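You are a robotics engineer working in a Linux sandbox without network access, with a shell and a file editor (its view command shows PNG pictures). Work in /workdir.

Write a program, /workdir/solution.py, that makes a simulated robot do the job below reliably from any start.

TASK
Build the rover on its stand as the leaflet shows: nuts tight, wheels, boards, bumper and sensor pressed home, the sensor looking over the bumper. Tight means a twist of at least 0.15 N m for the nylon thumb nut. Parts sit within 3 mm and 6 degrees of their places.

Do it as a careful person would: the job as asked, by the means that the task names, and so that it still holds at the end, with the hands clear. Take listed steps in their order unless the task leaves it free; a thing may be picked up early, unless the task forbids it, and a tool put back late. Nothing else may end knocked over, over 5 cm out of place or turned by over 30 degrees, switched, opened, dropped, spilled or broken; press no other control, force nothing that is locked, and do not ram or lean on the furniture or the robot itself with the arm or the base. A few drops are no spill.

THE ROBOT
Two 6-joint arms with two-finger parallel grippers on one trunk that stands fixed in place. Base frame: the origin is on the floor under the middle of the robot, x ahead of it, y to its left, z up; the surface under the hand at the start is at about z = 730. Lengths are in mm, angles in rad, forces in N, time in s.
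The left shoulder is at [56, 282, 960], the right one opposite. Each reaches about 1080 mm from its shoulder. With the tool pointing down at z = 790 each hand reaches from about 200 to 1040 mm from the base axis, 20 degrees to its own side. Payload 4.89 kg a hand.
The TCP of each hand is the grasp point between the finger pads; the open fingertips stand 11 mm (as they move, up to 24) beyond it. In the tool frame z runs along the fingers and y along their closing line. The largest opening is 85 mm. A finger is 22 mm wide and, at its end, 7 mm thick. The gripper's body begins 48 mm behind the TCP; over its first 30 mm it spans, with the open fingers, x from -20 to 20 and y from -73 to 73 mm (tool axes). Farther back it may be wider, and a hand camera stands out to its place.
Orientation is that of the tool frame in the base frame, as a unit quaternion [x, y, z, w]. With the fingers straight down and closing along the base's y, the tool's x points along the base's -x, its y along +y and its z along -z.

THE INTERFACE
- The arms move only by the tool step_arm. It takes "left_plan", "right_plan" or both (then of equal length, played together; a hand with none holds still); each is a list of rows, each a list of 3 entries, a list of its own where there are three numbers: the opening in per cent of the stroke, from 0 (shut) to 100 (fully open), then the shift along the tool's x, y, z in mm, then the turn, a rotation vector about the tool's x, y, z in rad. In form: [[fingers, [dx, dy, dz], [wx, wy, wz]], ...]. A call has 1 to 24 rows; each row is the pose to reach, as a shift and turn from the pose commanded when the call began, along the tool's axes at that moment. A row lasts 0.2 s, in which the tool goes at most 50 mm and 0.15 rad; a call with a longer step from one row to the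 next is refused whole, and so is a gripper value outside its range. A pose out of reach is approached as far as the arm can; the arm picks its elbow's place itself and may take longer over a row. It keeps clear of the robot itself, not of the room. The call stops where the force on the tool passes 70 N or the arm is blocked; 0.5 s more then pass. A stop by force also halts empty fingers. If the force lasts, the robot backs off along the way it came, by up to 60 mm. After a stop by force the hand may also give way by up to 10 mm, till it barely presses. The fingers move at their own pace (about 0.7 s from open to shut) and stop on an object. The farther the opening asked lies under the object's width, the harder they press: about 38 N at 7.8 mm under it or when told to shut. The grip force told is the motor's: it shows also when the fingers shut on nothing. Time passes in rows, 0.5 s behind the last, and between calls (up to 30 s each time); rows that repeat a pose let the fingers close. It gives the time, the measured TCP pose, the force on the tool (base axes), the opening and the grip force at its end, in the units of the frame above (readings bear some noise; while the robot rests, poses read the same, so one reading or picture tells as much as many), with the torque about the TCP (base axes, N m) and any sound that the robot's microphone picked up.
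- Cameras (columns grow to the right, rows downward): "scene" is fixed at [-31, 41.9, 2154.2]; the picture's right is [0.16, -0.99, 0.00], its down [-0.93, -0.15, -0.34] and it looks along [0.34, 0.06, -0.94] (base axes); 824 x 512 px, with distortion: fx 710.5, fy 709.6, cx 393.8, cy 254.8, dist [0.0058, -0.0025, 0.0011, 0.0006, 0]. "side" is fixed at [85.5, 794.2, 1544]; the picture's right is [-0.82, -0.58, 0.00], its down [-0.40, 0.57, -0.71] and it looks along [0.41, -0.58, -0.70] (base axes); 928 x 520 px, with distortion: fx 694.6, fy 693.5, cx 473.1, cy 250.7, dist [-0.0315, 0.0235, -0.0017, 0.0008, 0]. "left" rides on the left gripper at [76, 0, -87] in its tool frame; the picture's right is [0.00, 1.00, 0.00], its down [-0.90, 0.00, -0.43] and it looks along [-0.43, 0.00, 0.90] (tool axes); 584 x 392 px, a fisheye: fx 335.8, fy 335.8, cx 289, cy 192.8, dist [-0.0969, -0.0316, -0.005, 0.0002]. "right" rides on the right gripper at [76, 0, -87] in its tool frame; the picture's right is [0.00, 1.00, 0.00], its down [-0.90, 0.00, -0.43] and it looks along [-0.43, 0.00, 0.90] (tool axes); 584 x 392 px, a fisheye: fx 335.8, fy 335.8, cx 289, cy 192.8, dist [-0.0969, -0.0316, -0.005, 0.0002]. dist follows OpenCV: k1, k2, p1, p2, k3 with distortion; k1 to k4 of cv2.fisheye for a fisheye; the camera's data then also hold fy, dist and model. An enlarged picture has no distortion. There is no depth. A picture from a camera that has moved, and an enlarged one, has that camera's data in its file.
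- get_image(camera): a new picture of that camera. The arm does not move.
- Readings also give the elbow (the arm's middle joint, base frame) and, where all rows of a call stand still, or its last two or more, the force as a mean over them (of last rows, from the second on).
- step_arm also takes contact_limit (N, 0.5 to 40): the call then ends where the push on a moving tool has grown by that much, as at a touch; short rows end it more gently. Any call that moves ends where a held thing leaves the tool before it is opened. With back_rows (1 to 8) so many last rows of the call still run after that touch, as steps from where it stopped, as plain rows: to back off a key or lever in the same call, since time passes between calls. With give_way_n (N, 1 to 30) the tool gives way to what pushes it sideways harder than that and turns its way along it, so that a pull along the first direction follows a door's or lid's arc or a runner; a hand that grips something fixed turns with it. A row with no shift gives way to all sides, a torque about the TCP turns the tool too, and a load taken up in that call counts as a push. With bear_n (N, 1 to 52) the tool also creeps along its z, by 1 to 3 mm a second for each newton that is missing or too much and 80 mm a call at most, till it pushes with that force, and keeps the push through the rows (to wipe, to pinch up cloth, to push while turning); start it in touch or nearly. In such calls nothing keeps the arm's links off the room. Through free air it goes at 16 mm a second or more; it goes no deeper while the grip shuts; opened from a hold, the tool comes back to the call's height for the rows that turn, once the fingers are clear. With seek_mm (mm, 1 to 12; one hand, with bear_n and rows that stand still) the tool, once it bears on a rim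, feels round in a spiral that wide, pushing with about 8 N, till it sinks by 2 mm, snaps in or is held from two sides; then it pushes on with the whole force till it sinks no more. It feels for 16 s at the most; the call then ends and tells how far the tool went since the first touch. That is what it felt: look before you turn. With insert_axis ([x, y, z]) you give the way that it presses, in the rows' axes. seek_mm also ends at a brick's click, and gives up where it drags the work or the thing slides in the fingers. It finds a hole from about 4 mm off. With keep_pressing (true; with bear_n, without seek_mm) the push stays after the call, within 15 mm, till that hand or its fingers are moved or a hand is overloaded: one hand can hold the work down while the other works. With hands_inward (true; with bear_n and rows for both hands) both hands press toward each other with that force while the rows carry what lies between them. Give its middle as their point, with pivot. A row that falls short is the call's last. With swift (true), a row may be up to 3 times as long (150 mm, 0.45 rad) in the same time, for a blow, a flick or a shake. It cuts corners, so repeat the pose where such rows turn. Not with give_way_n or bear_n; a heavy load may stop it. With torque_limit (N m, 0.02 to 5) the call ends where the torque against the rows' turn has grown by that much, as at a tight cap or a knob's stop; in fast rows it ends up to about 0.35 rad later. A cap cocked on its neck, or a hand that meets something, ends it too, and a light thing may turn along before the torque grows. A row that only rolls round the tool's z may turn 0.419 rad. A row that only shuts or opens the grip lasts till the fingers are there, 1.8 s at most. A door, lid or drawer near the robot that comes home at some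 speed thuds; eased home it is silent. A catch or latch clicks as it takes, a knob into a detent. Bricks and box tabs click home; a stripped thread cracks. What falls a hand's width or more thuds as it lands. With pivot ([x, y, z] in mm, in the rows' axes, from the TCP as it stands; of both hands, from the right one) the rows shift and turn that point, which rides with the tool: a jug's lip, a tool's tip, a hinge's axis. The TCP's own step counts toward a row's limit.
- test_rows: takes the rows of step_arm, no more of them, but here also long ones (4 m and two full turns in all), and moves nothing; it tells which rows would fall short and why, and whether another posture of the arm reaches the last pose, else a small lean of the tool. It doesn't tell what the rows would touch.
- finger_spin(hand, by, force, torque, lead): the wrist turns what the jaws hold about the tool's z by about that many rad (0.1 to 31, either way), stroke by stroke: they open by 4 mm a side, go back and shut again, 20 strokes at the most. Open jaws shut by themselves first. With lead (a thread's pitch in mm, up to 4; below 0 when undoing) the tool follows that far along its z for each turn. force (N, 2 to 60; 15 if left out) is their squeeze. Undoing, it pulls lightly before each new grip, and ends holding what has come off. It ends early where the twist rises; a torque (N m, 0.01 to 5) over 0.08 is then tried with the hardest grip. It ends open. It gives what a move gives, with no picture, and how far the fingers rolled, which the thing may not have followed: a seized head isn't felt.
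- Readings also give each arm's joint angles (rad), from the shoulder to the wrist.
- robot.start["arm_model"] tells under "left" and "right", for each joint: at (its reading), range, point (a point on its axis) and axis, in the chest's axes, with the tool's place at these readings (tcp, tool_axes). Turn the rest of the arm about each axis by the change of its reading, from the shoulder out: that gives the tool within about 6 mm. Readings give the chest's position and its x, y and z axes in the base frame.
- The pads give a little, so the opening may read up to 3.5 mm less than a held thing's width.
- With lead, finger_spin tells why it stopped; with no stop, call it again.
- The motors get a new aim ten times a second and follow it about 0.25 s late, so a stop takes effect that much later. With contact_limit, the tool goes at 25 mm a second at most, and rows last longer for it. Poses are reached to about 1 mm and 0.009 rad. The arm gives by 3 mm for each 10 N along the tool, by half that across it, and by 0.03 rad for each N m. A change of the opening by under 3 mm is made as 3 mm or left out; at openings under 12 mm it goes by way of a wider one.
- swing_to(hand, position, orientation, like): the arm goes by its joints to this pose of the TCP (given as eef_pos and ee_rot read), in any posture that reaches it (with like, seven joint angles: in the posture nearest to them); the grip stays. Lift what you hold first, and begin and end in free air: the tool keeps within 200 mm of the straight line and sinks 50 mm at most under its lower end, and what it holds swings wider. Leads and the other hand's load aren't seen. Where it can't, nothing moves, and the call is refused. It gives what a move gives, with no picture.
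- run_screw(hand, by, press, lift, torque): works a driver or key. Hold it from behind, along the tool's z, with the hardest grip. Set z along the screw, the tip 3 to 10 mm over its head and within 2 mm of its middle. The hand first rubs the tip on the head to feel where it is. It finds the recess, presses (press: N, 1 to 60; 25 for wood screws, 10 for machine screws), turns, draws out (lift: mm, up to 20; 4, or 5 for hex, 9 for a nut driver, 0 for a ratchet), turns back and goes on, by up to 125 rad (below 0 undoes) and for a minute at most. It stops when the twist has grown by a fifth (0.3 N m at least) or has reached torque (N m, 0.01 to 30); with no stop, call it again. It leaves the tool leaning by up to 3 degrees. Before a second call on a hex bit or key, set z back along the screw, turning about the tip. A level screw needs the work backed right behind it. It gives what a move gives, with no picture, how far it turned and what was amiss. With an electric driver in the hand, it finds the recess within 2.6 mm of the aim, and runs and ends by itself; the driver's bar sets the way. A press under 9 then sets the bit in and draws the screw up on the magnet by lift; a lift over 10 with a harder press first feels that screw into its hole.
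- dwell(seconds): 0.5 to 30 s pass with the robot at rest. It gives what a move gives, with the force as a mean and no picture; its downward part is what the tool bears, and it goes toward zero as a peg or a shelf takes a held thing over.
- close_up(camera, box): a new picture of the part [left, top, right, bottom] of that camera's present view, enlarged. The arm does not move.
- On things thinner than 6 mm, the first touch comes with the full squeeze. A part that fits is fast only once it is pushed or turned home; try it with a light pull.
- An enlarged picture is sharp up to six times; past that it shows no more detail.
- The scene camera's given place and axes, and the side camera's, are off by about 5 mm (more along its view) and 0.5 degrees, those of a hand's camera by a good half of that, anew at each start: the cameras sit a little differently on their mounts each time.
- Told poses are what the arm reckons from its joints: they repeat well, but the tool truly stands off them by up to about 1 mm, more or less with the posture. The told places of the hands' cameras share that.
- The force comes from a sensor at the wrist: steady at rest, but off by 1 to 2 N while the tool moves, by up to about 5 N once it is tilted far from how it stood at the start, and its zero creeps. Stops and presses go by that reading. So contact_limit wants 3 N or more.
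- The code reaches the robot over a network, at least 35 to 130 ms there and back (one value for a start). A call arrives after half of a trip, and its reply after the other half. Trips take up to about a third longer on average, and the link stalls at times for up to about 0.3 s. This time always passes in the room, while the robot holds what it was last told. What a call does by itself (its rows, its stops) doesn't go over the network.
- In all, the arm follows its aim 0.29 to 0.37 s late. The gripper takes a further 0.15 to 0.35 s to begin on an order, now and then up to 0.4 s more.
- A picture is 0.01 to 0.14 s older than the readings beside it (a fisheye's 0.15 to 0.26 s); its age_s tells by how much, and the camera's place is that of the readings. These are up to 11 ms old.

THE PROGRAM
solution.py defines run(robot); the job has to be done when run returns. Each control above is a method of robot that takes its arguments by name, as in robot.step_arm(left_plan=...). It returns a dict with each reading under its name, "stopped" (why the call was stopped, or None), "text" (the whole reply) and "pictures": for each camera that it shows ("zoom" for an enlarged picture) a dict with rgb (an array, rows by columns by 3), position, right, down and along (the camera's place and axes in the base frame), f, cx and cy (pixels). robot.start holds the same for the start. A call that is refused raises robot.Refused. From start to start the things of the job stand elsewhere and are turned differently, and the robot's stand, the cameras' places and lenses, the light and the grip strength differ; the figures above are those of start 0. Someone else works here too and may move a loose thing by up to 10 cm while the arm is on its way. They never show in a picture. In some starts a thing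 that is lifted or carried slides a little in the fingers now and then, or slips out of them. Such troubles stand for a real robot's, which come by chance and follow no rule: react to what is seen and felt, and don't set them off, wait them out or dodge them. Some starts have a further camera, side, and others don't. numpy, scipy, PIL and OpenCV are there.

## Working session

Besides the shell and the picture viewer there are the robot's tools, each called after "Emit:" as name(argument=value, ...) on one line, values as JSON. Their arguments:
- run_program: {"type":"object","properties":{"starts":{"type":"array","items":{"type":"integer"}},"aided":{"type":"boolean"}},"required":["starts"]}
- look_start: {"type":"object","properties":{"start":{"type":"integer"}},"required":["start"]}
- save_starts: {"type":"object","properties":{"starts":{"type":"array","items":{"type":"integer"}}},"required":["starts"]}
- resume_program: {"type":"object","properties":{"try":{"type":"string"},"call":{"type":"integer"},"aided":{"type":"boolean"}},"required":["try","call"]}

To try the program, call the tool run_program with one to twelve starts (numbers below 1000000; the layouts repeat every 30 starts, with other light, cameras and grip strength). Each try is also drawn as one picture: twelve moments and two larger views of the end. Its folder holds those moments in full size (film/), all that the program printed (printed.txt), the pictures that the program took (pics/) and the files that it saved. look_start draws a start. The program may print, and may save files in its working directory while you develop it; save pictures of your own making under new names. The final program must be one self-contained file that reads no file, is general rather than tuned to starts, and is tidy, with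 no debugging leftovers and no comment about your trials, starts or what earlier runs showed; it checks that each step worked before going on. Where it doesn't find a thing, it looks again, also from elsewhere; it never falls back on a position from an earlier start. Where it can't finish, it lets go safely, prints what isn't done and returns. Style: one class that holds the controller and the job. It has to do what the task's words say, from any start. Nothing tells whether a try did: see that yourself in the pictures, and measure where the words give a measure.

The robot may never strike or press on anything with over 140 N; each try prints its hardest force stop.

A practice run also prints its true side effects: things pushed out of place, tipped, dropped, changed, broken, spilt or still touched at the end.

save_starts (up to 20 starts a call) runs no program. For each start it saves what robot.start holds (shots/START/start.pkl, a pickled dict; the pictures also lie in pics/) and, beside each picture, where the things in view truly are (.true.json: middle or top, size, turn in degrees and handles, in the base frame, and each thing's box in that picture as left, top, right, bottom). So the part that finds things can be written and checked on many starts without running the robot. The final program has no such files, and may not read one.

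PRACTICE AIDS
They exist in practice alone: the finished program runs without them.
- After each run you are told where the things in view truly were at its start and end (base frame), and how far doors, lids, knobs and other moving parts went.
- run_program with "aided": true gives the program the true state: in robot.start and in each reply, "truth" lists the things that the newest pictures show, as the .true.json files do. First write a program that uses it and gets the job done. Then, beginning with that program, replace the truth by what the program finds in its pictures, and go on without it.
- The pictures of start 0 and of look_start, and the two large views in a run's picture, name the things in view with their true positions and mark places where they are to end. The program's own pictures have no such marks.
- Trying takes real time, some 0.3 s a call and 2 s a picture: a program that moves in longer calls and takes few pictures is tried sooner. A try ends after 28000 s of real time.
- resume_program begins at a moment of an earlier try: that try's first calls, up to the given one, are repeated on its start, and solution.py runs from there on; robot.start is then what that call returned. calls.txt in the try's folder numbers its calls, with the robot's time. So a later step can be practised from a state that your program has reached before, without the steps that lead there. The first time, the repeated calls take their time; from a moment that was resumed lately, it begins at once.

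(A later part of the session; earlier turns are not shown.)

```bash
cd /workdir; cat src/e_*.py src/f_*.py src/g_*.py
```

```text
# ---------------------------------------------------------------- arm, gripper and hand camera

SIDES = {"left": 1, "right": -1}
DOWN = np.diag([-1.0, 1.0, -1.0])
SHOULDER = np.array([60.0, 420.0, 960.0])
UPPER_ARM, FOREARM, WRIST_ASIDE, WRIST_LINK, HAND_LENGTH = 425.0, 392.2, 134.0, 100.0, 242.0
JOINT_LIMITS = np.array([(-2.9, 2.9), (-1.6, 1.9), (0.3, 2.62), (-1.1, 4.45), (0.35, 2.8), (-2.98, 2.98)])
STROKE, LEAST_GAP = 85.2, 2.0


def posture(side, poses):
    """For tool poses: how far the joints stay from their limits (rad), the wrist's roll and its joints' places."""
    mirror = np.array([1, SIDES[side], 1])
    x, z = poses[:, :3, 0] * mirror, poses[:, :3, 2] * mirror
    wrist = poses[:, :3, 3] * mirror - HAND_LENGTH * z - SHOULDER
    out = np.hypot(wrist[:, 0], wrist[:, 1])
    heading = np.arctan2(wrist[:, 1], wrist[:, 0]) + np.arcsin(WRIST_ASIDE / np.maximum(out, 200))
    ahead = np.c_[np.cos(heading), np.sin(heading), 0 * out]
    aside = np.cross(EZ, ahead)
    pitch = np.arctan2(-z[:, 2], -np.sum(z * ahead, 1))
    link = np.sin(pitch)[:, None] * ahead - np.cos(pitch)[:, None] * EZ
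    knuckle = wrist - WRIST_LINK * link
    far, high = np.sum(knuckle * ahead, 1), knuckle[:, 2]
    bend = np.clip((far ** 2 + high ** 2 - UPPER_ARM ** 2 - FOREARM ** 2) / (2 * UPPER_ARM * FOREARM), -1, 1)
    elbow = np.arccos(bend)
    lean = np.arctan2(far, high) - np.arctan2(FOREARM * np.sin(elbow), UPPER_ARM + FOREARM * bend)
    roll = np.arctan2(np.sum(np.cross(link, x) * z, 1), -np.sum(link * x, 1))
    angles = np.c_[-heading, lean, elbow, lean + elbow + pitch - np.pi / 2, np.arccos(-np.sum(z * aside, 1)), roll]
    margin = np.c_[angles - JOINT_LIMITS[:, 0], JOINT_LIMITS[:, 1] - angles, (out - 270) / 200,
                   (wrist[:, 0] - 150) / 200].min(1)
    places = np.stack([wrist, knuckle, knuckle + WRIST_ASIDE * aside], 1) + SHOULDER
    return Record(margin=margin, roll=roll * SIDES[side], places=places * mirror)


def route(side, start, end, shares):
    """Poses along a straight move, the wrist rolling the way that stays inside its range."""
    swing = Rotation.from_matrix(aligning(start[:3, 2], end[:3, 2])).as_rotvec()
    swung = Rotation.from_rotvec(swing).as_matrix() @ start[:3, :3]
    roll = math.atan2(end[:3, 0] @ swung[:, 1], end[:3, 0] @ swung[:, 0])
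    first, last = posture(side, np.array([start, end])).roll
    roll += 2 * np.pi * round((first - last - roll) / (2 * np.pi))
    shares = np.asarray(shares, float)[:, None]
    poses = np.tile(np.eye(4), (len(shares), 1, 1))
    poses[:, :3, :3] = (Rotation.from_rotvec(shares * swing).as_matrix() @ start[:3, :3]
                        @ Rotation.from_rotvec(shares * roll * EZ).as_matrix())
    poses[:, :3, 3] = start[:3, 3] + shares * (end[:3, 3] - start[:3, 3])
    return poses, np.hypot(np.linalg.norm(swing), roll)


def fingertip(opening):
    """How far the fingertips stand beyond the TCP."""
    return math.sqrt(57.5 ** 2 - (37 - (STROKE - opening) / 2) ** 2) - 33


def finger_prisms(opening, gap=0.0, more=0.0):
    """The two fingers' ends in the tool frame: the room they sweep in opening by `gap` a side, grown by `more`."""
    tip, inner, outer = fingertip(opening) + more, opening / 2 - more, opening / 2 + gap + more
    prisms = []
    for s in (1, -1):
        back = np.array([(inner + 2, tip - 7), (outer + 11, tip - 7), (outer + 13.5, tip - 12),
                         (outer + 13.5, tip - 40), (inner + 2, tip - 40)])
        prisms += [block("black", span(11 + more), (s * inner, s * (outer + 6.7)), (tip - 39, tip), 5, 1),
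                   prism("black", back * (s, 1), span(7 + more), 0)]
    return prisms


def palm_prisms(opening):
    """The rest of the hand in the tool frame: links, body and camera."""
    tip, half = fingertip(opening), opening / 2
    prisms = [block("black", span(33), span(42), (-102, -58), 20), disc("black", (0, 0), 40, (-200, -100)),
              block("black", (-56, -35), span(18), (-122, -83)), block("black", (64, 100), span(20), (-118, -82)),
              block("black", (35, 70), span(10), (-135, -105))]
    for s in (1, -1):
        knuckle = np.add((half, tip), [(0, -38), (14, -38), (32, -48), (32, -57), (0, -52)])
        inner = [(half - 1, tip - 40), (half + 13, tip - 40), (22, -94), (4, -90)]
        outer = [(half + 18, tip - 50), (half + 32, tip - 50), (0.28 * half + 58, -105), (0.28 * half + 40, -105)]
        prisms += [prism("black", np.array(outline) * (s, 1), span(wide), 0)
                   for outline, wide in ((knuckle, 14), (inner, 20), (outer, 14))]
    return prisms


@functools.cache
def gripper(opening):
    """The hand as a solid that hides things from its camera."""
    return solid(finger_prisms(opening, more=0.8) + palm_prisms(opening), 100)


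@functools.cache
def gripper_points(opening):
    """Points on the fingers, closely spaced, and on the rest of the hand."""
    fingers, palm = surface(finger_prisms(opening, LEAST_GAP), 3), surface(palm_prisms(opening + 2 * LEAST_GAP), 11)
    return fingers.astype(np.float32), palm.astype(np.float32)


def lens_pixel(lens, direction):
    """Where a direction in a fisheye camera's own axes shows in its picture."""
    off = math.atan2(math.hypot(*direction[:2]), direction[2])
    radius = off * np.polyval(np.r_[lens["dist"][::-1], 1], off ** 2)
    return np.array([lens["cx"], lens["cy"]]) + lens["f"] * radius * direction[:2] / (math.hypot(*direction[:2]) + 1e-9)


def camera_pose(picture):
    axes = np.column_stack([picture["right"], picture["down"], picture["along"]])
    return frame(picture["position"], Rotation.from_matrix(axes).as_matrix())
# ---------------------------------------------------------------- grasps and room for the hand

MAP_CORNER, MAP_SIZE = np.array([200, -800]), np.array([950, 1600])
STEEPEST, SPARE_HOLD = 62.0, 2.5
MEETING_POINT, STAND_OFF = np.array([600.0, 0.0, 1020.0]), 120.0


def insecurity(held, aside, tip, mass):
    """How poor a hold is, from the points of the face that the pads cover (mm, across and along the fingers)."""
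    middle = held.mean(0)
    spread = np.sqrt(held.var(0).sum())
    bite = tip - held[:, 1].min()
    return (0.5 * np.log(250 / min(len(held), 250)) + 0.5 * np.log(8 / min(spread, 8)) + np.log(7 / min(bite, 7))
            + np.linalg.norm((middle - mass) * [1, 0.3]) / 20 + abs(middle[0] - aside) / 15)


def grasps_at(part, axis, *limits):
    """The ways to hold a part by one of its holds: tool poses in its frame, width, how insecure, from which side."""
    low, high = np.array(limits).T
    middle, width, y = (low + high) / 2, high[axis] - low[axis], np.eye(3)[axis]
    grid = [[0] if i == axis else np.linspace(-half, half, int(2 * half) + 1) for i, half in enumerate(high - middle)]
    grid, skin = np.array(list(itertools.product(*grid))), surface(part.body.prisms, 2) - middle
    for degrees in range(0, 360, 15):
        z = turn(y, degrees) @ np.roll(y, 1)
        axes = np.column_stack([np.cross(y, z), y, z])
        face, mass, body = grid @ axes[:, ::2], (part.body.middle - middle) @ axes[:, ::2], skin @ axes
        for aside in (0, -5, 5, -10, 10, -16, 16, -22, 22)[:1 if part is WHEEL else 3 if part is NUT else None]:
            off = np.abs(body[:, 0] - aside)
            under = face[np.abs(face[:, 0] - aside) < 10]
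            if len(under) < 20:
                continue
            deepest = min(body[(off < 12.5) & (np.abs(body[:, 1]) > width / 2 + 1), 2].min(initial=np.inf) - 1,
                          body[off < 22, 2].min() + 36, under[:, 1].max() + 8)
            for tip in np.arange(under[:, 1].min() + 2.5, deepest, 1.5):
                held = under[under[:, 1] < tip - 0.4]
                if len(held) > 15:
                    tool = frame(middle + axes @ [aside, 0, tip - fingertip(width)], axes)
                    cost = insecurity(held, aside, tip, mass) + width / 150
                    yield tool, width, cost, degrees
                    yield tool @ frame(axes=turn(EZ, 180)), width, cost, degrees + 1


def grasps(part):
    """All fair ways to hold a kind of part; those of one `way` come from the same side."""
    if part.grasps is None:
        found, fair = [list(grasps_at(part, *hold)) for hold in [*part.holds, *part.spares]], []
        best = min(cost for options in found[:len(part.holds)] for _, _, cost, _ in options)
        for i, options in enumerate(found):
            least, leeway, extra = best, 3.5 if part is BUMPER else 1.5, 0
            if i >= len(part.holds):
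                least, leeway, extra = min((cost for _, _, cost, _ in options), default=0), 1.0, SPARE_HOLD
            fair += [(tool, width, cost - least + extra, 360 * i + way)
                     for tool, width, cost, way in options if cost < least + leeway]
        tools, widths, costs, ways = map(np.array, zip(*fair))
        part.grasps = Record(tools=tools, widths=widths, costs=costs, ways=ways)
    return part.grasps


def pinches(thing):
    """All ways to get a thing between the fingertips from above, by its faces or not: tool pose, width, how poor."""
    middle = middle_of(thing)
    skin = place(thing.pose, surface(thing.part.body.prisms, 2)) - middle
    for yaw, roll, pitch in itertools.product(range(0, 360, 15), (0, -20, 20), (0, -20, 20, -40, 40, -55, 55)):
        axes = turn(EZ, yaw) @ turn(EX, roll) @ turn(EY, pitch) @ DOWN
        points = skin @ axes
        for aside, bite in itertools.product((0, -7, 7, -14, 14, -22, 22), (4, 8)):
            off = np.abs(points[:, 0] - aside)
            if np.sum(off < 8) > 30:
                tip = points[off < 8, 2].min() + bite
                taken, near = (points[(off < 12 + more) & (points[:, 2] < tip + more)] for more in (0, 4))
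                low, high = taken[:, 1].min(), taken[:, 1].max()
                touched = taken[taken[:, 1] > high - 1.5], taken[taken[:, 1] < low + 1.5]
                across, wedge = touched[0].mean(0) - touched[1].mean(0), np.ptp(near[:, 1]) - (high - low)
                purchase = min(np.minimum(tip - p[:, 2], 12 - np.abs(p[:, 0] - aside)).max() for p in touched)
                if 5 < high - low < 75:
                    width = 2 * round((high - low) / 2)
                    yield (frame(middle + axes @ [aside, (low + high) / 2, tip - fingertip(width)], axes), width,
                           abs(aside) / 15 + 8 / purchase + wedge / 4 + angle(across, EY) / 25)


def shortlist(part, awkwardness):
    """A few of the possible grasps from each direction: the best one and two that reach less deep or less straight."""
    options = grasps(part)
    order = np.argsort(options.costs + awkwardness)[:np.isfinite(awkwardness).sum()]
    groups = [order[options.ways[order] == way] for way in np.unique(options.ways[order])]
    return np.unique([group[int(share * len(group))] for group in groups for share in (0, 0.2, 0.6)]).astype(int)


def raise_map(heights, body, pose):
    """Enter a body's top into a map of heights, one cell a millimetre."""
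    corners = place(pose, body.hull)
    low = np.clip(np.floor(corners[:, :2].min(0)).astype(int) - MAP_CORNER, 0, MAP_SIZE - 1)
    high = np.clip(np.ceil(corners[:, :2].max(0)).astype(int) - MAP_CORNER, 0, MAP_SIZE - 1) + 1
    cells = np.stack(np.meshgrid(*map(np.arange, low, high), [0], indexing="ij"), -1).reshape(-1, 3)
    eye, back = np.r_[corners[:, :2].mean(0), 5e4], inverse(pose)
    points = cells + np.r_[MAP_CORNER, corners[:, 2].mean()]
    reach = cast(body, place(back, eye), place(back, points))[0]
    top = eye[2] + (points[:, 2] - eye[2]) * reach
    patch = heights[low[0]:high[0], low[1]:high[1]]
    patch[:] = np.maximum(patch, top.reshape(patch.shape))


def widened(heights, by):
    shape = cv2.MORPH_ELLIPSE if 1 < by < 10 else cv2.MORPH_RECT
    return cv2.dilate(heights, cv2.getStructuringElement(shape, (2 * by + 1, 2 * by + 1)))


def headroom(heights, points):
    """For each set of points, the least height of any of them over the map."""
    cells = np.clip((points[..., :2] - (MAP_CORNER - 0.5).astype(np.float32)).astype(np.int32), 0, MAP_SIZE - 1)
    return (points[..., 2] - heights[cells[..., 0], cells[..., 1]]).min(-1)


def cloud_headroom(heights, tools, cloud):
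    """The headroom of points of the tool frame, at each tool pose."""
    chunks = np.array_split(tools.astype(np.float32), len(tools) // 100 + 1)
    return np.concatenate([headroom(heights, cloud @ c[:, :3, :3].transpose(0, 2, 1) + c[:, None, :3, 3])
                           for c in chunks])


def strain(side, relief, tools, widths):
    """How awkward each tool pose is (infinite if it can't be taken), and the room beside the fingers there."""
    reach = posture(side, tools)
    costs = np.where((reach.margin > 0) & (tools[:, 2, 2] < -np.cos(np.radians(STEEPEST))),
                     2.5 * np.maximum(0, 0.4 - reach.margin), np.inf)
    costs[headroom(relief[60], reach.places) < 65] = np.inf
    rooms = np.zeros(len(tools))
    for width in np.unique(widths):
        fingers, palm = gripper_points(round(width))
        left = np.flatnonzero(np.isfinite(costs) & (widths == width))
        left = left[cloud_headroom(relief[1], tools[left], fingers[fingers[:, 2] > fingertip(width) - 1]) > 1]
        for room, above in ((1, 1.0), (2, 1.5), (4, 2.0)):
            left = left[cloud_headroom(relief[max(4, 2 * room)], tools[left], palm) > 6]
            left = left[cloud_headroom(relief[room], tools[left], fingers) > above]
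            rooms[left] = room
    return costs + np.array([np.inf, 1.0, 0.35, 0, 0])[rooms.astype(int)], rooms


def clear_of(tool, width, other, other_width, margin=1.5):
    """Whether a hand can draw back from a grasp, its fingers opened, while the other hand has its own."""
    fingers, palm = gripper_points(round(width))
    points = place(inverse(other) @ tool, np.vstack([fingers[::2], palm]))
    back = tool[:3, 2] @ other[:3, :3]
    return all(plane_gaps(gripper(round(other_width)), points - by * back).min() > margin for by in (0, 10, 25, 50, 90))


def can_share(first, second):
    """Whether two hands can hold a thing at once, each by a grasp and at a width, and either can let go."""
    return angle(first[0][:3, 2], second[0][:3, 2]) > 65 and clear_of(*first, *second) and clear_of(*second, *first)


def meeting(holds):
    """The handiest pose in mid-air for a thing that each hand has by its grasp; None if there is none."""
    poses = np.array([frame(MEETING_POINT, aligning(EZ, up) @ turn(EZ, a))
                      for up in sphere(100) for a in range(0, 360, 20)])
    ease = np.full(len(poses), np.inf)
    for (side, grasp), back in itertools.product(holds.items(), (0, STAND_OFF)):
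        tools = poses @ grasp @ frame(-back * EZ)
        reach = posture(side, tools)
        ease = np.min([ease, reach.margin, -SIDES[side] * tools[:, 1, 2] - 0.3, 0.6 - tools[:, 2, 2],
                       (reach.places[:, :, 2].min(1) - TABLE - 160) / 200], 0)
    return poses[ease.argmax()] if ease.max() > 0.15 else None


def way_up(tool):
    """The direction nearest to the vertical in which open fingers slide past what is between them."""
    return unit(EZ - tool[2, 1] * tool[:3, 1])


def untwisted(part, pose, like):
    """The pose of a round part, turned about its own axis to come nearest to another pose."""
    return frame(pose[:3, 3], aligning(like[:3, 2], pose[:3, 2]) @ like[:3, :3]) if part.round else pose
# ---------------------------------------------------------------- the job

SEEN, TABLE_RIM = 0.45, 60
LOOK_HEIGHT, HOVER, TOUCH_DENT = 400.0, 40.0, 0.3
GIVE = 0.15  # mm that the arm yields to each newton across the tool; along it, twice that
NUT_TORQUE, NUT_PITCH, NUT_WIDTH = 0.22, 1.0, 23.4
NUT_GRIP = 5.5 + fingertip(NUT_WIDTH)  # the height of the TCP over the nut's foot
MOST_TROUBLES, MOST_SEARCHES, HANDING_OVER = 14, 3, 8.0


class Trouble(Exception):
    """Something didn't go as planned; the step may be tried again."""


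class GivingUp(Exception):
    """The job can't be finished."""


def thing_at(part, pose):
    return Record(part=part, pose=pose, match=0.0, fitted=False, stays=False, views=[])


def slot(part, host, origin, depth, lean, axes=np.eye(3), early=0.0, entered=3.0):
    """A place on the rover, in the frame of the part that takes it.

    The part goes in against that frame's z, `depth` mm deep; the hand may lean by `lean` degrees from that way.
    Where the fingers can't follow all the way, they let go `early` mm before it is home, and it drops in.
    Within `entered` mm of home it is past the rim.
    """
    return Record(part=part, host=host, pose=frame(origin, axes), depth=depth, lean=lean, early=early, entered=entered,
                  snaps=part in (WHEEL, CONTROLLER, RECEIVER, DRIVER, SENSOR, BUMPER), thing=None, done=False)


def leaflet_steps(chassis):
    """The places of the parts, step by step as the leaflet shows them."""
    base = Record(thing=chassis)
    motors = [slot(MOTOR, base, (43 * s, 36 * t, 11), 10, 46, np.column_stack([s * EX, -s * t * EZ, t * EY]))
              for s in (1, -1) for t in (1, -1)]
    deck = slot(DECK, base, (0, 0, 26.3), 11.7, 16)
    servo = slot(SERVO, deck, (40, 0, 0), 13, 31, turn(EZ, -90))
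    return [[slot(BATTERY, base, (0, 0, 0), 6.2, 31)],
            motors,
            [slot(WHEEL, motor, (21, 0, 23.2), 9.5, 46) for motor in motors],
            [deck],
            [slot(NUT, deck, (72 * s, 0, 0), 9.2, 1, entered=7.2) for s in (1, -1)],
            [slot(CONTROLLER, deck, (-4, 0, 0), 8.2, 16, turn(EZ, 90), entered=4.5)],
            [slot(RECEIVER, deck, (-47, 31, 0), 8.2, 16, turn(EZ, 180), entered=4.5)],
            [slot(DRIVER, deck, (-45, -30, 0), 8.2, 16, turn(EZ, 180), entered=4.5)],
            [servo],
            [slot(SENSOR, servo, (0, 0, 27.6), 7.1, 31, turn(EZ, 90))],
            [slot(BUMPER, base, (97, 0, 0), 12.2, 31, early=12.2, entered=12.2)]]


def goal_of(spot):
    return spot.host.thing.pose @ spot.pose


def push_of(spot):
    return -spot.host.thing.pose[:3, 2]


class RoverBuilder:
    """Drives the two arms and their cameras, and builds the rover."""

    def __init__(self, robot):
        self.robot, self.told, self.heard = robot, dict(robot.start), ""
        self.bench, self.chassis, self.things, self.steps, self.maps = None, None, [], [], {}
        self.lost, self.last_trace, self.tumbled, self.false_leads, self.failures = [], None, set(), [], []
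        self.rover_in_doubt, self.upset, self.troubles, self.searches = False, False, 0, 0
        self.hands = {}
        for side in SIDES:
            hand = Record(side=side, lens=robot.start["pictures"][side], offset=np.zeros(3), eye=np.eye(4),
                          gain=np.ones(3, np.float32), fingers=100.0, load=None, grip=None, width=0.0, way_in=None,
                          idle_force=np.zeros(3))
            hand.aim = self.tool(hand)
            hand.mount = inverse(hand.aim) @ camera_pose(hand.lens)
            self.hands[side] = hand

    # ------------------------------------------------------------ moving the arms

    def ask(self, control, **arguments):
        reply = getattr(self.robot, control)(**arguments)
        self.told.update(reply)
        self.heard += reply.get("heard") or ""
        return reply

    def tool(self, hand):
        axes = Rotation.from_quat(self.told[hand.side + "_ee_rot"]).as_matrix()
        return frame(self.told[hand.side + "_eef_pos"] + hand.offset, axes)

    def opening(self, hand):
        return self.told[hand.side + "_opening"]

    def holds(self, hand):
        """Whether the hand still has a load; one that has gone is noted as lost."""
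        if hand.load and abs(self.opening(hand) - hand.width) > 0.4 * hand.width:
            self.lose(hand.load.part, place(self.tool(hand) @ hand.grip, hand.load.part.body.middle))
            hand.load = None
        return hand.load is not None

    def lose(self, part, point):
        """Note that a part has fallen near this point, and may lie any way."""
        self.lost.append((part, point))
        self.tumbled.add(part.name)

    def play(self, hand, poses, **options):
        """One call that takes the tool through these poses; gives why it was stopped, if it was."""
        rows = [[hand.fingers, step[:3, 3].tolist(), Rotation.from_matrix(step[:3, :3]).as_rotvec().tolist()]
                for step in inverse(hand.aim) @ np.array(poses)]
        reply = self.ask("step_arm", **{hand.side + "_plan": rows}, **options)
        astray = apart(poses[-1], self.tool(hand)) > np.array([5, 3])
        hand.aim = self.tool(hand) if reply["stopped"] or "bear_n" in options or astray.any() else poses[-1]
        if reply["stopped"] and "as much as was asked" not in reply["stopped"] or astray.any() and not options: trace("STOP", str(reply["stopped"])[:110], np.array(apart(poses[-1], self.tool(hand))))  #dev
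        if hand.load and "left the tool" in (reply["stopped"] or ""):
            self.ask("dwell", seconds=1.5)
            if not self.holds(hand):
                raise Trouble(f"the {self.lost[-1][0].name} slipped out of the fingers")
        return reply["stopped"]

    def glide(self, hand, target, stride=46.0, **options):
        """A straight move that starts and ends gently; gives why it was stopped, if it was."""
        start = hand.aim
        rows = max(apart(start, target)[0] / stride, route(hand.side, start, target, [1])[1] / 0.135)
        legs = int(rows // 19) + 1
        count = int(np.ceil(rows / legs)) + 2 + (rows > 0.3)
        pace = np.minimum(3, np.minimum(np.arange(count), np.arange(count)[::-1]) + 1)
        for leg in range(legs):
            stopped = self.play(hand, route(hand.side, start, target, (leg + np.cumsum(pace) / pace.sum()) / legs)[0],
                                **options)
            if stopped:
                return stopped
        return None

    def move(self, hand, *targets, **options):
        for target in targets:
            if max(apart(hand.aim, target)) > 0.05:
                stopped = self.glide(hand, target, **options)
                if stopped:
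                    raise Trouble(f"the {hand.side} arm was stopped ({stopped})")

    def settle(self, hand):
        """Wait till the arm is at rest."""
        self.ask("dwell", seconds=0.5)
        if np.any(apart(hand.aim, self.tool(hand)) > np.array([1.2, 0.7])):
            hand.aim = self.tool(hand)

    def set_fingers(self, hand, opening):
        hand.fingers = float(np.clip(100 * opening / STROKE, 0, 100))
        self.play(hand, [hand.aim] * 2)

    def lift_needed(self, hand, path):
        """How far a path of tool poses has to be raised to pass well over everything."""
        relief, openings = self.relief(), (self.opening(hand), hand.fingers * STROKE / 100)
        cloud = np.vstack([points for opening in openings for points in gripper_points(round(opening))])
        if hand.load:
            cloud = np.vstack([cloud, place(hand.grip, surface(hand.load.part.body.prisms, 6))])
        return max(12 - cloud_headroom(relief[8], path, cloud[::2].astype(np.float32)).min(),
                   70 - headroom(relief[60], posture(hand.side, path).places).min())

    def has_room(self, hand, tool):
        """Whether the hand, as far open as it is, can stand at this pose without touching anything."""
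        opening = self.opening(hand)
        cloud = np.vstack([surface(finger_prisms(opening, more=-0.5), 3), gripper_points(round(opening))[1]])
        return headroom(self.relief()[0], place(tool, cloud)) > 0 and posture(hand.side, tool[None]).margin[0] > -0.15

    def other(self, hand):
        return self.hands["left" if hand.side == "right" else "right"]

    def travel(self, hand, target, alone=True):
        """Take the hand to a pose over all that stands on the table; if `alone`, the other arm makes way first."""
        def through(*poses):
            return np.vstack([route(hand.side, a, b, np.linspace(0, 1, 25 + int(apart(a, b)[0] / 10)))[0]
                              for a, b in zip(poses, poses[1:])])

        def raised(pose, z):
            return shifted(pose, EZ * max(0, z - pose[2, 3]))

        if alone:
            self.park(self.other(hand))
        between = frame((hand.aim[:3, 3] + target[:3, 3]) / 2, DOWN)
        for stops in ([hand.aim, target], [hand.aim, between, target]):
            if self.lift_needed(hand, through(*stops)) > 0:
                height = self.lift_needed(hand, through(*[shifted(p, -EZ * p[2, 3]) for p in stops]))
                stops = [hand.aim] + [raised(p, height) for p in stops] + [target]
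            if posture(hand.side, through(*stops)).margin.min() > -0.05:
                break
        self.move(hand, *stops[1:])

    def park(self, hand):
        """Draw an arm back to its own side."""
        rest = frame((430, 480 * SIDES[hand.side], TABLE + LOOK_HEIGHT), DOWN)
        if apart(hand.aim, rest)[0] > 20:
            height = max(hand.aim[2, 3], TABLE + 200)
            if self.bench is not None:
                path = route(hand.side, hand.aim, rest, np.linspace(0, 1, 80))[0]
                path[:, 2, 3] = 0
                height = max(hand.aim[2, 3], self.lift_needed(hand, path))
            self.move(hand, shifted(hand.aim, EZ * (height - hand.aim[2, 3])),
                      shifted(rest, EZ * max(0, height - rest[2, 3])), rest)
```

```bash
cd /workdir; cat src/h_*.py src/i_*.py
```

```text
    # ------------------------------------------------------------ looking

    def look(self, hand, point, half):
        """An enlarged picture from the hand's camera, `half` mm to each side of a point."""
        tool = self.tool(hand)
        local = place(inverse(tool @ hand.eye @ hand.mount), point)
        left, right = (lens_pixel(hand.lens, (local + EX * side * half) / local[2]) for side in (-1, 1))
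        rows, columns = hand.lens["rgb"].shape[:2]
        row = int(np.clip((left[1] + right[1]) / 2, 8, rows - 8))
        box = [int(np.clip(left[0], 0, columns - 40)), row - 8, int(np.clip(right[0], 40, columns)), row + 8]
        picture = self.ask("close_up", camera=hand.side, box=box)["pictures"]["zoom"]
        view = Record(rgb=picture["rgb"], f=picture["f"], centre=np.array([picture["cx"], picture["cy"]]), tool=tool,
                      pose=tool @ hand.eye @ inverse(tool) @ shifted(camera_pose(picture), hand.offset),
                      smooth=cv2.GaussianBlur(picture["rgb"], (0, 0), 0.8).astype(np.float32),
                      own=[(gripper(round(self.opening(h))), self.tool(h)) for h in self.hands.values()],
                      gain=hand.gain)
        view.shades = shade_of(view)
        return view

    def go_to_see(self, hand, point, toward, distance, yaws=range(0, 360, 30)):
        """Bring the camera to look at a point from this direction, or from as near to it as there is room."""
        clear_of_fingers = turn(EY, -12) @ EZ
        home = unit((SHOULDER * [1, SIDES[hand.side], 1] - point) * [1, 1, 0])
        for farther, upright, homeward in ((0, 0, 0), (50, 0, 0), (0, 1, 0), (80, 1, 0), (200, 4, 0),
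                                           (50, 2, 1), (50, 2, 2), (100, 2, -1)):
            way = unit(unit(toward) + upright * EZ + homeward * home)
            axes = [aligning(axes @ clear_of_fingers, -way) @ axes for axes in (turn(EZ, a) @ DOWN for a in yaws)]
            tools = np.array([frame(point + (distance + farther) * way - a @ hand.mount[:3, 3], a) for a in axes])
            costs = strain(hand.side, self.relief(), tools, np.full(len(tools), STROKE))[0]
            costs += [apart(tool, hand.aim)[1] / 200 + apart(tool, frame(axes=DOWN))[1] / 200 for tool in tools]
            for i in np.argsort(costs)[:min(4, np.isfinite(costs).sum())]:
                if self.lift_needed(hand, tools[i:i + 1]) < -10:
                    hand.fingers = hand.fingers if hand.load else 100.0
                    self.travel(hand, tools[i])
                    return self.settle(hand)
        raise Trouble(f"the {hand.side} camera can't be brought over {np.round(point)}")

    def find_mat(self, hand, y):
        """A first guess at the chassis's pose, from the green mat seen from high up; None if it doesn't show whole."""
        self.move(hand, frame((600, y, TABLE + LOOK_HEIGHT + 20), DOWN))
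        self.settle(hand)
        view = self.look(hand, place(self.tool(hand) @ hand.mount, (0, -120, 400)), 430)
        mask = cv2.morphologyEx(mat_pixels(view).astype(np.uint8), cv2.MORPH_OPEN, np.ones((5, 5)))
        _, labels, stats, _ = cv2.connectedComponentsWithStats(mask)
        areas = stats[1:, cv2.CC_STAT_AREA]
        pixels = np.argwhere(np.isin(labels, 1 + np.flatnonzero(areas > 0.2 * areas.max(initial=0))))[:, ::-1]
        if len(pixels) < 1000:
            return None
        points = on_level(view, pixels, TABLE + MAT_THICKNESS)[:, :2]
        middle, size, degrees = cv2.minAreaRect(points.astype(np.float32))
        trace("mat", np.round(middle), np.round(size), degrees)  #dev
        if np.any(np.abs(np.sort(size) - (MAT_HIGH - MAT_LOW)) > 45):
            return None
        yaw = (degrees + 90 * (size[0] > size[1]) + 90) % 180 + 90
        return frame((*middle, TABLE + MAT_THICKNESS + STAND_HEIGHT), turn(EZ, yaw)) @ frame((*-MAT_MIDDLE, 0))

    def adjust_camera(self, hand, views, pose, reaches, spread=FREE, height=None):
        """Correct the camera's mounting, and the views, so that all show the chassis at one pose; gives that pose."""
        sightings = [fit(CHASSIS.body, pose, [view], reaches, spread=spread) for view in views]
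        shares = np.array([edge_share(CHASSIS.body, seen, [view]) for seen, view in zip(sightings, views)])
        if shares.max() < 0.4:
            raise Trouble("the chassis doesn't show where the mat has it")
        eye, pose = hand_eye([view.tool for view in views], sightings, (shares / shares.max()) ** 4, height)
        trace("cal", shares, show(np.eye(4), eye), pose[:3, 3], np.array([apart(pose, v.tool @ eye @ inverse(v.tool) @ s)[0] for v, s in zip(views, sightings)]))  #dev
        hand.eye = eye @ hand.eye
        for view in views:
            view.pose = view.tool @ eye @ inverse(view.tool) @ view.pose
        return pose

    def calibrate(self, hand):
        """Learn how the hand's camera sits, from views of the chassis and a touch on it; gives the chassis's pose."""
        side, body, views = SIDES[hand.side], CHASSIS.body, []
        for (x, y), distance, yaw in (((-0.2, 0.1), 340, 0), ((-0.1, -0.45), 270, 60), ((-0.3, 0.3), 260, 130),
                                      ((-0.55, 0), 270, 0), ((0, 0.6), 270, -60), ((0.25, 0.1), 280, -130)):
            self.go_to_see(hand, self.bench[:3, 3], (x, side * y, 1), distance, side * (yaw + np.array([0, -20, 20])))
            views.append(self.look(hand, self.bench[:3, 3], 145))
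        mat = np.vstack([view.smooth[mat_pixels(view)][::9] for view in views])
        hand.gain = (PAINTS["mat"][:3] / np.median(mat, 0)).astype(np.float32)
        starts = [fit(body, self.bench @ frame((x, y, 0)), views[:1], (5, 3, 2, 1), spread=LEVEL)
                  for x in (-9, 0, 9) for y in (-9, 0, 9)]
        pose = max(starts, key=lambda start: edge_share(body, start, views[:1]))
        for reaches in ((5, 4, 3, 2, 1.5, 1), (4, 3, 2, 1.5, 1), (2, 1.5, 1, 0.7)):
            pose = self.adjust_camera(hand, views, pose, reaches, LEVEL)
        pose = self.adjust_camera(hand, views, pose, (1.5, 1, 0.7, 0.5))

        tips = frame(pose[:3, 3] + EZ * fingertip(0), pose[:3, :3] @ turn(EZ, 180) @ DOWN)
        hand.fingers = 0.0
        self.travel(hand, shifted(tips, 50 * EZ))
        self.move(hand, shifted(tips, 5 * EZ))
        if not self.glide(hand, shifted(tips, -6 * EZ), 1.5, contact_limit=4):
            raise Trouble("the fingers didn't meet the chassis")
        self.settle(hand)
        height = self.tool(hand)[2, 3] - fingertip(0) + TOUCH_DENT
        self.move(hand, shifted(tips, 50 * EZ))
        return self.adjust_camera(hand, views, pose, (0.7, 0.5), height=height)

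    def sweep(self, hand, shift=(0, 0), toward=(-0.2, 0, 1)):
        """Pictures that cover the half of the mat on this hand's side, and the table around it."""
        views = []
        for y in (75, 230, 380):
            middle = place(self.bench, (MAT_MIDDLE[0] + shift[0], -SIDES[hand.side] * (y + shift[1]), -STAND_HEIGHT))
            self.go_to_see(hand, middle, toward, 440, [0])
            views += [self.look(hand, middle + x * EX, 170) for x in (-100, 100)]
        return views

    def locate(self):
        """Find the mat, and by it the chassis."""
        left, right = self.hands["left"], self.hands["right"]
        for hand in (left, right):
            self.move(hand, shifted(hand.aim, EZ * (TABLE + LOOK_HEIGHT - hand.aim[2, 3])))
        self.park(right)
        for y in (20, -60, 100):
            self.bench = self.find_mat(left, y + 9 * self.troubles)
            if self.bench is not None:
                self.chassis = thing_at(CHASSIS, self.bench)
                self.chassis.fitted, self.things = True, [self.chassis]
                return
        raise Trouble("the mat wasn't found")

    def survey(self):
        """Calibrate both cameras on the chassis, and find the loose parts."""
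        left, right = self.hands["left"], self.hands["right"]
        self.bench = self.chassis.pose = self.calibrate(left)
        views = self.sweep(left)
        disagreement = self.bench[:3, 3] - self.calibrate(right)[:3, 3]
        right.offset, right.aim = right.offset + disagreement, shifted(right.aim, disagreement)
        self.scan(views + self.sweep(right))
        self.steps = leaflet_steps(self.chassis)

    def take_stock(self):
        """Look again, from elsewhere, if any part is missing, so that no hand runs into one unseen."""
        for hand in reversed(self.hands.values()):
            if any(self.missing(part) for part in LOOSE):
                self.scan(self.sweep(hand, (30, 30), (-0.45, 0.2 * SIDES[hand.side], 1)))
        trace("stock", [(p.name, self.missing(p)) for p in LOOSE if self.missing(p)], [(t.part.name[:3], round(float(t.match), 2)) for t in self.things if t.match < 0.6])  #dev

    def landmark(self):
        """The largest part of the rover that shows from above."""
        return [thing for thing in self.things if thing.fitted and thing.part in (CHASSIS, DECK)][-1]

    def sight_rover(self, views, host=None, more=()):
        """Find the rover anew from close by, and on it the part that is to take the next one."""
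        def best_from(starts, spread=ON_STAND):
            poses = [fit(body, start, views, (4, 2.5, 1.5, 1, 0.7, 0.5), others, spread) for start in starts]
            return max(((edge_share(body, pose, views, others), pose) for pose in poses), key=lambda pair: pair[0])

        mark = self.landmark()
        body, others = mark.part.body, self.bodies(but=mark) + list(more)
        share, pose = best_from([mark.pose])
        if share < 0.75 or np.any(apart(mark.pose, pose) > np.array([1.5, 1])):
            steps = [np.eye(4)] + [step for s in (1, -1) for step in
                                   (frame(5 * s * EX), frame(5 * s * EY), frame(axes=turn(EZ, 3 * s)))]
            share, pose = best_from([pose @ step for step in steps])
            tilted = best_from([pose], ROUGHLY)
            if tilted[0] > share + 0.07:
                share, pose = tilted
        trace("rover", share, show(mark.pose, pose))  #dev
        self.rover_in_doubt = share < 0.8 * SEEN
        if self.rover_in_doubt:
            raise Trouble("the rover isn't where it was")
        self.shift_rover(pose)
        if host is not None and host is not mark:
            others = self.bodies(but=host) + list(more)
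            pose = fit(host.part.body, host.pose, views, (1, 0.7, 0.5, 0.4), others, ON_ROVER)
            trace("host", edge_share(host.part.body, pose, views, others), show(host.pose, pose))  #dev
            host.pose = pose

    def sight_stand(self, views):
        """The pose of the stand by itself, and how well the pictures bear it out."""
        level = frame((*self.chassis.pose[:2, 3], self.bench[2, 3]), levelled(CHASSIS, self.chassis.pose)[0][:3, :3])
        others = [(BARE_CHASSIS, self.chassis.pose)] + self.bodies(but=self.chassis)
        poses = [fit(STAND, level @ frame((x, y, 0)), views, (4, 2.5, 1.5, 1, 0.7, 0.5), others, RESTING)
                 for x, y in ((0, 0), (6, 0), (-6, 0), (0, 6), (0, -6))]
        return max(((pose, edge_share(STAND, pose, views, others)) for pose in poses), key=lambda pair: pair[1])

    def shift_rover(self, pose):
        """Note that the landmark stands at this pose, and all that is fitted with it."""
        change = pose @ inverse(self.landmark().pose)
        for thing in self.things:
            if thing.fitted:
                thing.pose = change @ thing.pose

    def find_rover(self, hand):
        """Seek the rover from high up, in case it has been pushed."""
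        mark = self.landmark()
        part, middle = mark.part, middle_of(mark)
        self.go_to_see(hand, middle, (-0.2, 0, 1), 400)
        view = self.look(hand, middle, 240)
        attitudes = np.array([turn(EZ, yaw) @ mark.pose[:3, :3] for yaw in range(-32, 33, 4)])
        poses = [mark.pose] + [pose for x, y in itertools.product(range(-90, 91, 45), repeat=2) for pose in
                               search(part, view, np.r_[middle[:2] + (x, y), lowest(part, mark.pose)], attitudes, 1)]
        poses = [fit(part.body, pose, [view], (5, 4, 3, 2, 1.5, 1), spread=RESTING) for pose in poses]
        self.shift_rover(max(poses, key=lambda pose: edge_share(part.body, pose, [view], within=1)))
        self.go_to_see(hand, middle_of(mark), (-0.2, 0, 1), 280)
        self.sight_rover([self.look(hand, middle_of(mark), 135)])
    # ------------------------------------------------------------ keeping track of the loose parts

    def ground(self, points):
        """The height of the mat or the table under these points."""
        local = place(inverse(self.bench), points)[..., :2]
        on_mat = np.all((local > MAT_LOW) & (local < MAT_HIGH), -1)
        return self.bench[2, 3] - STAND_HEIGHT - MAT_THICKNESS * ~on_mat

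    def sunk(self, thing):
        """How deep a thing's pose reaches into the mat or the table."""
        corners = place(thing.pose, thing.part.body.hull)
        return np.max(self.ground(corners) - corners[:, 2])

    def bodies(self, but=None):
        """All that is known to stand on the table, as solids with their poses."""
        return [(LEAFLET, self.bench)] + [(t.part.body, t.pose) for t in self.things if t is not but]

    def relief(self, but=None):
        """Maps of the heights of all that stands on the table, widened by various margins."""
        bodies = self.bodies(but)
        key = b"".join(pose.tobytes() for _, pose in bodies)
        if key not in self.maps:
            heights = np.full(MAP_SIZE, self.bench[2, 3] - STAND_HEIGHT - MAT_THICKNESS, np.float32)
            for body, pose in bodies + [(MAT, self.bench)]:
                raise_map(heights, body, pose)
            self.maps = dict(list(self.maps.items())[-1:])
            self.maps[key] = {by: widened(heights, by) for by in (0, 1, 2, 4, 8, 60)}
        return self.maps[key]

    def slopes_at(self, part, spot):
        """The directions in which a part at this spot may lean down from an edge of the mat."""
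        local = place(inverse(self.bench), spot)
        return [sign * self.bench[:3, axis] for axis in (0, 1) for sign, edge in ((-1, MAT_LOW), (1, MAT_HIGH))
                if -9 < sign * (local[axis] - edge[axis]) < part.body.radius + 9]

    def attitudes(self, part, spot, any_way):
        """The ways a part may lie at a spot."""
        yaws = [turn(EZ, a) for a in np.arange(0, 360, 7.5)]
        slopes = self.slopes_at(part, spot)
        if part.round:
            ups = list(sphere(200)) if slopes or any_way else [yaw[:, 0] for yaw in yaws]
            return np.array([aligning(EZ, up) for up in [EZ, -EZ] + ups])
        if any_way:
            return np.array([yaw @ aligning(up, EZ) for up in sphere(70) for yaw in yaws[::2]])
        return np.array([yaw @ rest for rest in part.rests for yaw in yaws]
                        + [turn(np.cross(EZ, slope), lean) @ yaw
                           for slope in slopes for lean in (14, 28, 42, 56) for yaw in yaws])

    def refit(self, thing, views, reaches=(2.5, 1.5, 1, 0.7)):
        """Fit a loose thing to the pictures, resting flat if it seems to; gives how well it matches."""
        part, others = thing.part, self.bodies(but=thing)
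        pose = fit(part.body, thing.pose, views, reaches, others, LYING)
        options = [(match(part, pose, views, others), pose)]
        flat, lean = levelled(part, pose)
        if lean < 25 and lowest(part, flat) < self.bench[2, 3] - STAND_HEIGHT + 9:
            middle = place(flat, part.body.middle)
            sight = middle - views[0].pose[:3, 3]
            flat = shifted(flat, sight / sight[2] * (self.ground(middle) - lowest(part, flat)))
            flat = fit(part.body, flat, views, (1.5, 1, 0.7), others, RESTING)
            likelier = 0.03 if self.slopes_at(part, middle) else 0.1
            options.append((match(part, flat, views, others) * (1 + likelier + 0.03 * (flat[2, 2] > 0.9)), flat))
        thing.match, thing.pose = max(options, key=lambda option: option[0])
        return thing.match

    def behind(self, view, pixel):
        """The point of the rover, or else of the mat or the table, that lies behind a pixel."""
        eye, mat = view.pose[:3, 3], self.bench[2, 3] - STAND_HEIGHT
        spot = on_level(view, pixel, self.ground(on_level(view, pixel, mat + 10)))
        reaches = [cast(thing.part.body, place(inverse(thing.pose), eye), place(inverse(thing.pose), [spot]))[0][0]
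                   for thing in self.things if thing.fitted]
        return eye + min(1, *reaches) * (spot - eye)

    def sightings(self, part, view, any_way):
        """All parts of a kind that one picture shows where nothing is known to be; if `any_way`, on the rover too."""
        rows, columns = np.indices(view.shades.shape)
        mat, margin = self.bench[2, 3] - STAND_HEIGHT, 350 if any_way else 130
        local = place(inverse(self.bench), on_level(view, np.dstack([columns, rows])[::4, ::4], mat))[..., :2]
        near = np.all((local > MAT_LOW - margin) & (local < MAT_HIGH + [TABLE_RIM, margin]), -1)
        rover, loose = ([(t.part.body, t.pose) for t in self.things if t.fitted == fitted] for fitted in (True, False))
        allowed = cv2.resize(near.astype(np.uint8), view.shades.shape[::-1]) > 0
        allowed &= ~covered(view, [(LEAFLET, self.bench)] + loose + view.own)
        allowed &= ~covered(view, rover, part.body.prisms[0][0] if any_way else None)
        found = []
        for pixel in seeds(part, view, allowed, view.f / (view.pose[2, 3] - mat)):
            spot = self.behind(view, pixel)
            levels = spot[2] + np.array([0, -12, 12] if spot[2] > mat + 1 else [0])
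            tries = [thing_at(part, pose) for level in levels for pose in
                     search(part, view, on_level(view, pixel, level), self.attitudes(part, spot, any_way))]
            tries = [t for t in tries if in_view(view, place(t.pose, part.body.hull), 0).mean() > 0.85]
            if tries:
                best = max(tries, key=lambda thing: self.refit(thing, [view]))
                doubts = sum(sought is part and np.linalg.norm(point - middle_of(best)) < 15
                             for sought, point in self.false_leads)
                if best.match > SEEN + 0.06 * doubts:
                    found.append(best)
        return found

    def missing(self, part):
        held = sum(hand.load is not None and hand.load.part is part for hand in self.hands.values())
        return part.count - held - sum(thing.part is part for thing in self.things)

    def scan(self, views):
        """Search the pictures for the parts whose places are not known."""
        for part in LOOSE:
            if self.missing(part):
                found = [thing for view in views for thing in self.sightings(part, view, part.name in self.tumbled)]
                for thing in sorted(found, key=lambda thing: -thing.match):
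                    if self.missing(part) and not any(overlap(thing, other) for other in self.things):
                        self.things.append(thing)
                        if self.steps: trace("found", part.name, thing.match, middle_of(thing), "up", thing.pose[2, :3])  #dev

    def forget(self, thing):
        self.things = [other for other in self.things if other is not thing]

    def knows(self, thing):
        return any(other is thing for other in self.things)

    def review(self, views):
        """Check the loose things that these pictures should show, and seek those that aren't where they were."""
        for thing in [thing for thing in self.things if not thing.fitted]:
            points, others = place(thing.pose, thing.part.body.hull), self.bodies(but=thing)
            showing = [view for view in views if in_view(view, points).all()
                       and hidden(view, points, others + view.own).mean() < 0.3]
            if showing:
                check = thing_at(thing.part, thing.pose)
                self.forget(thing)
                if (self.refit(check, showing[:1]) > 0.8 * SEEN
                        or thing.match > 0.55 and edge_share(thing.part.body, check.pose, showing[:1], others) > 0.65):
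                    if apart(check.pose, thing.pose)[0] > 3:
                        thing.pose, thing.views = check.pose, []
                    self.things.append(thing)
                else:
                    trace("gone", thing.part.name, check.match)  #dev
                    self.lost.append((thing.part, middle_of(thing)))
                    if not thing.views:
                        self.false_leads.append(self.lost[-1])
        self.scan(views)

    def nearer_hand(self, point):
        return self.hands["left" if point[1] > self.bench[1, 3] else "right"]

    def inspect(self, thing, hand):
        """Look closely at a loose thing and at what lies around it; from two sides unless it plainly lies flat."""
        part, middle = thing.part, middle_of(thing)
        self.go_to_see(hand, middle, (-0.25, 0, 1), 290)
        self.review([self.look(hand, middle, 150)])
        if not self.knows(thing):
            raise Trouble(f"the {part.name} has been moved")
        thing.views, middle = [], middle_of(thing)
        if (part in (NUT, SERVO) or part.name in self.tumbled or self.slopes_at(part, middle)
                or levelled(part, thing.pose)[1] > 2):
            across = thing.pose[:3, 1] if part is SERVO and abs(thing.pose[2, 1]) < 0.7 else EY
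            for side in (1, -1):
                self.go_to_see(hand, middle, EZ - 0.1 * EX + 0.45 * side * unit(across * [1, 1, 0]), 210)
                thing.views.append(self.look(hand, middle, part.body.radius + 22))
            self.reconsider(thing)

    def reconsider(self, thing):
        """Fit a thing to its close views afresh, in each attitude that one of them suggests."""
        def evidence(guess):
            length = edge_lengths(part.body, guess.pose, views, self.bodies())[1]
            return (guess.match - 0.3 - 0.03 * max(0, self.sunk(guess) - 2)) * length

        part, views, middle = thing.part, thing.views, middle_of(thing)
        self.forget(thing)
        level = lowest(part, thing.pose) if lowest(part, thing.pose) > self.ground(middle) + 8 else self.ground(middle)
        attitudes = self.attitudes(part, middle, part.name in self.tumbled)
        pivot = frame(part.body.middle)
        poses = [thing.pose] + [thing.pose @ pivot @ frame(axes=turn(axis, 180)) @ inverse(pivot) for axis in (EX, EZ)]
        for view in views:
            poses += search(part, view, on_level(view, project(view, middle), level), attitudes, 3)
        tries = [thing_at(part, pose) for pose in poses]
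        likeliest = max(self.refit(guess, views, (4, 3, 2, 1.5, 1, 0.7, 0.5)) for guess in tries)
        best = max(tries, key=evidence)
        trace("reconsider", part.name, np.array([t.match for t in tries]), np.round([evidence(t) for t in tries]), show(thing.pose, best.pose), "tilt", angle(best.pose[:3, 2], EZ))  #dev
        if likeliest < SEEN:
            self.false_leads.append((part, middle))
            self.lost.append((part, middle))
            raise Trouble(f"what looked like the {part.name} is something else")
        thing.pose, thing.match = shifted(best.pose, EZ * np.clip(self.sunk(best), 0, 1.5)), best.match
        self.things.append(thing)

    def track_down(self):
        """Look for a part that has gone astray: around where it was last, from several sides, then on that side."""
        part, point = self.lost.pop()
        hand, self.last_trace = self.nearer_hand(point), point
        point = np.r_[point[:2], self.ground(point) + 10]
        for x, y, distance in ((-0.2, 0, 330), (-0.1, 0.5, 330), (-0.1, -0.5, 330), (-0.5, 0, 400)):
            if self.missing(part):
                self.go_to_see(hand, point, (x, y, 1), distance)
                self.review([self.look(hand, point, 0.48 * distance)])
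        if self.missing(part):
            self.review(self.sweep(hand))

    def seek(self, part):
        """The loose parts of a kind; while none is known, go over the table again, each time from elsewhere."""
        for shift, toward in (((0, -40), (-0.2, 0, 1)), ((40, 60), (-0.4, 0.3, 1)), ((-20, -90), (0, -0.3, 1)),
                              ((20, 170), (-0.3, 0, 1))):
            for hand in sorted(self.hands.values(), key=lambda hand: -hand.aim[0, 3]):
                if not self.loose(part):
                    self.review(self.sweep(hand, shift, toward))
            if not self.loose(part):
                self.tumbled.add(part.name)
        return self.loose(part)

    def loose(self, part):
        return [thing for thing in self.things if thing.part is part and not thing.fitted]
```

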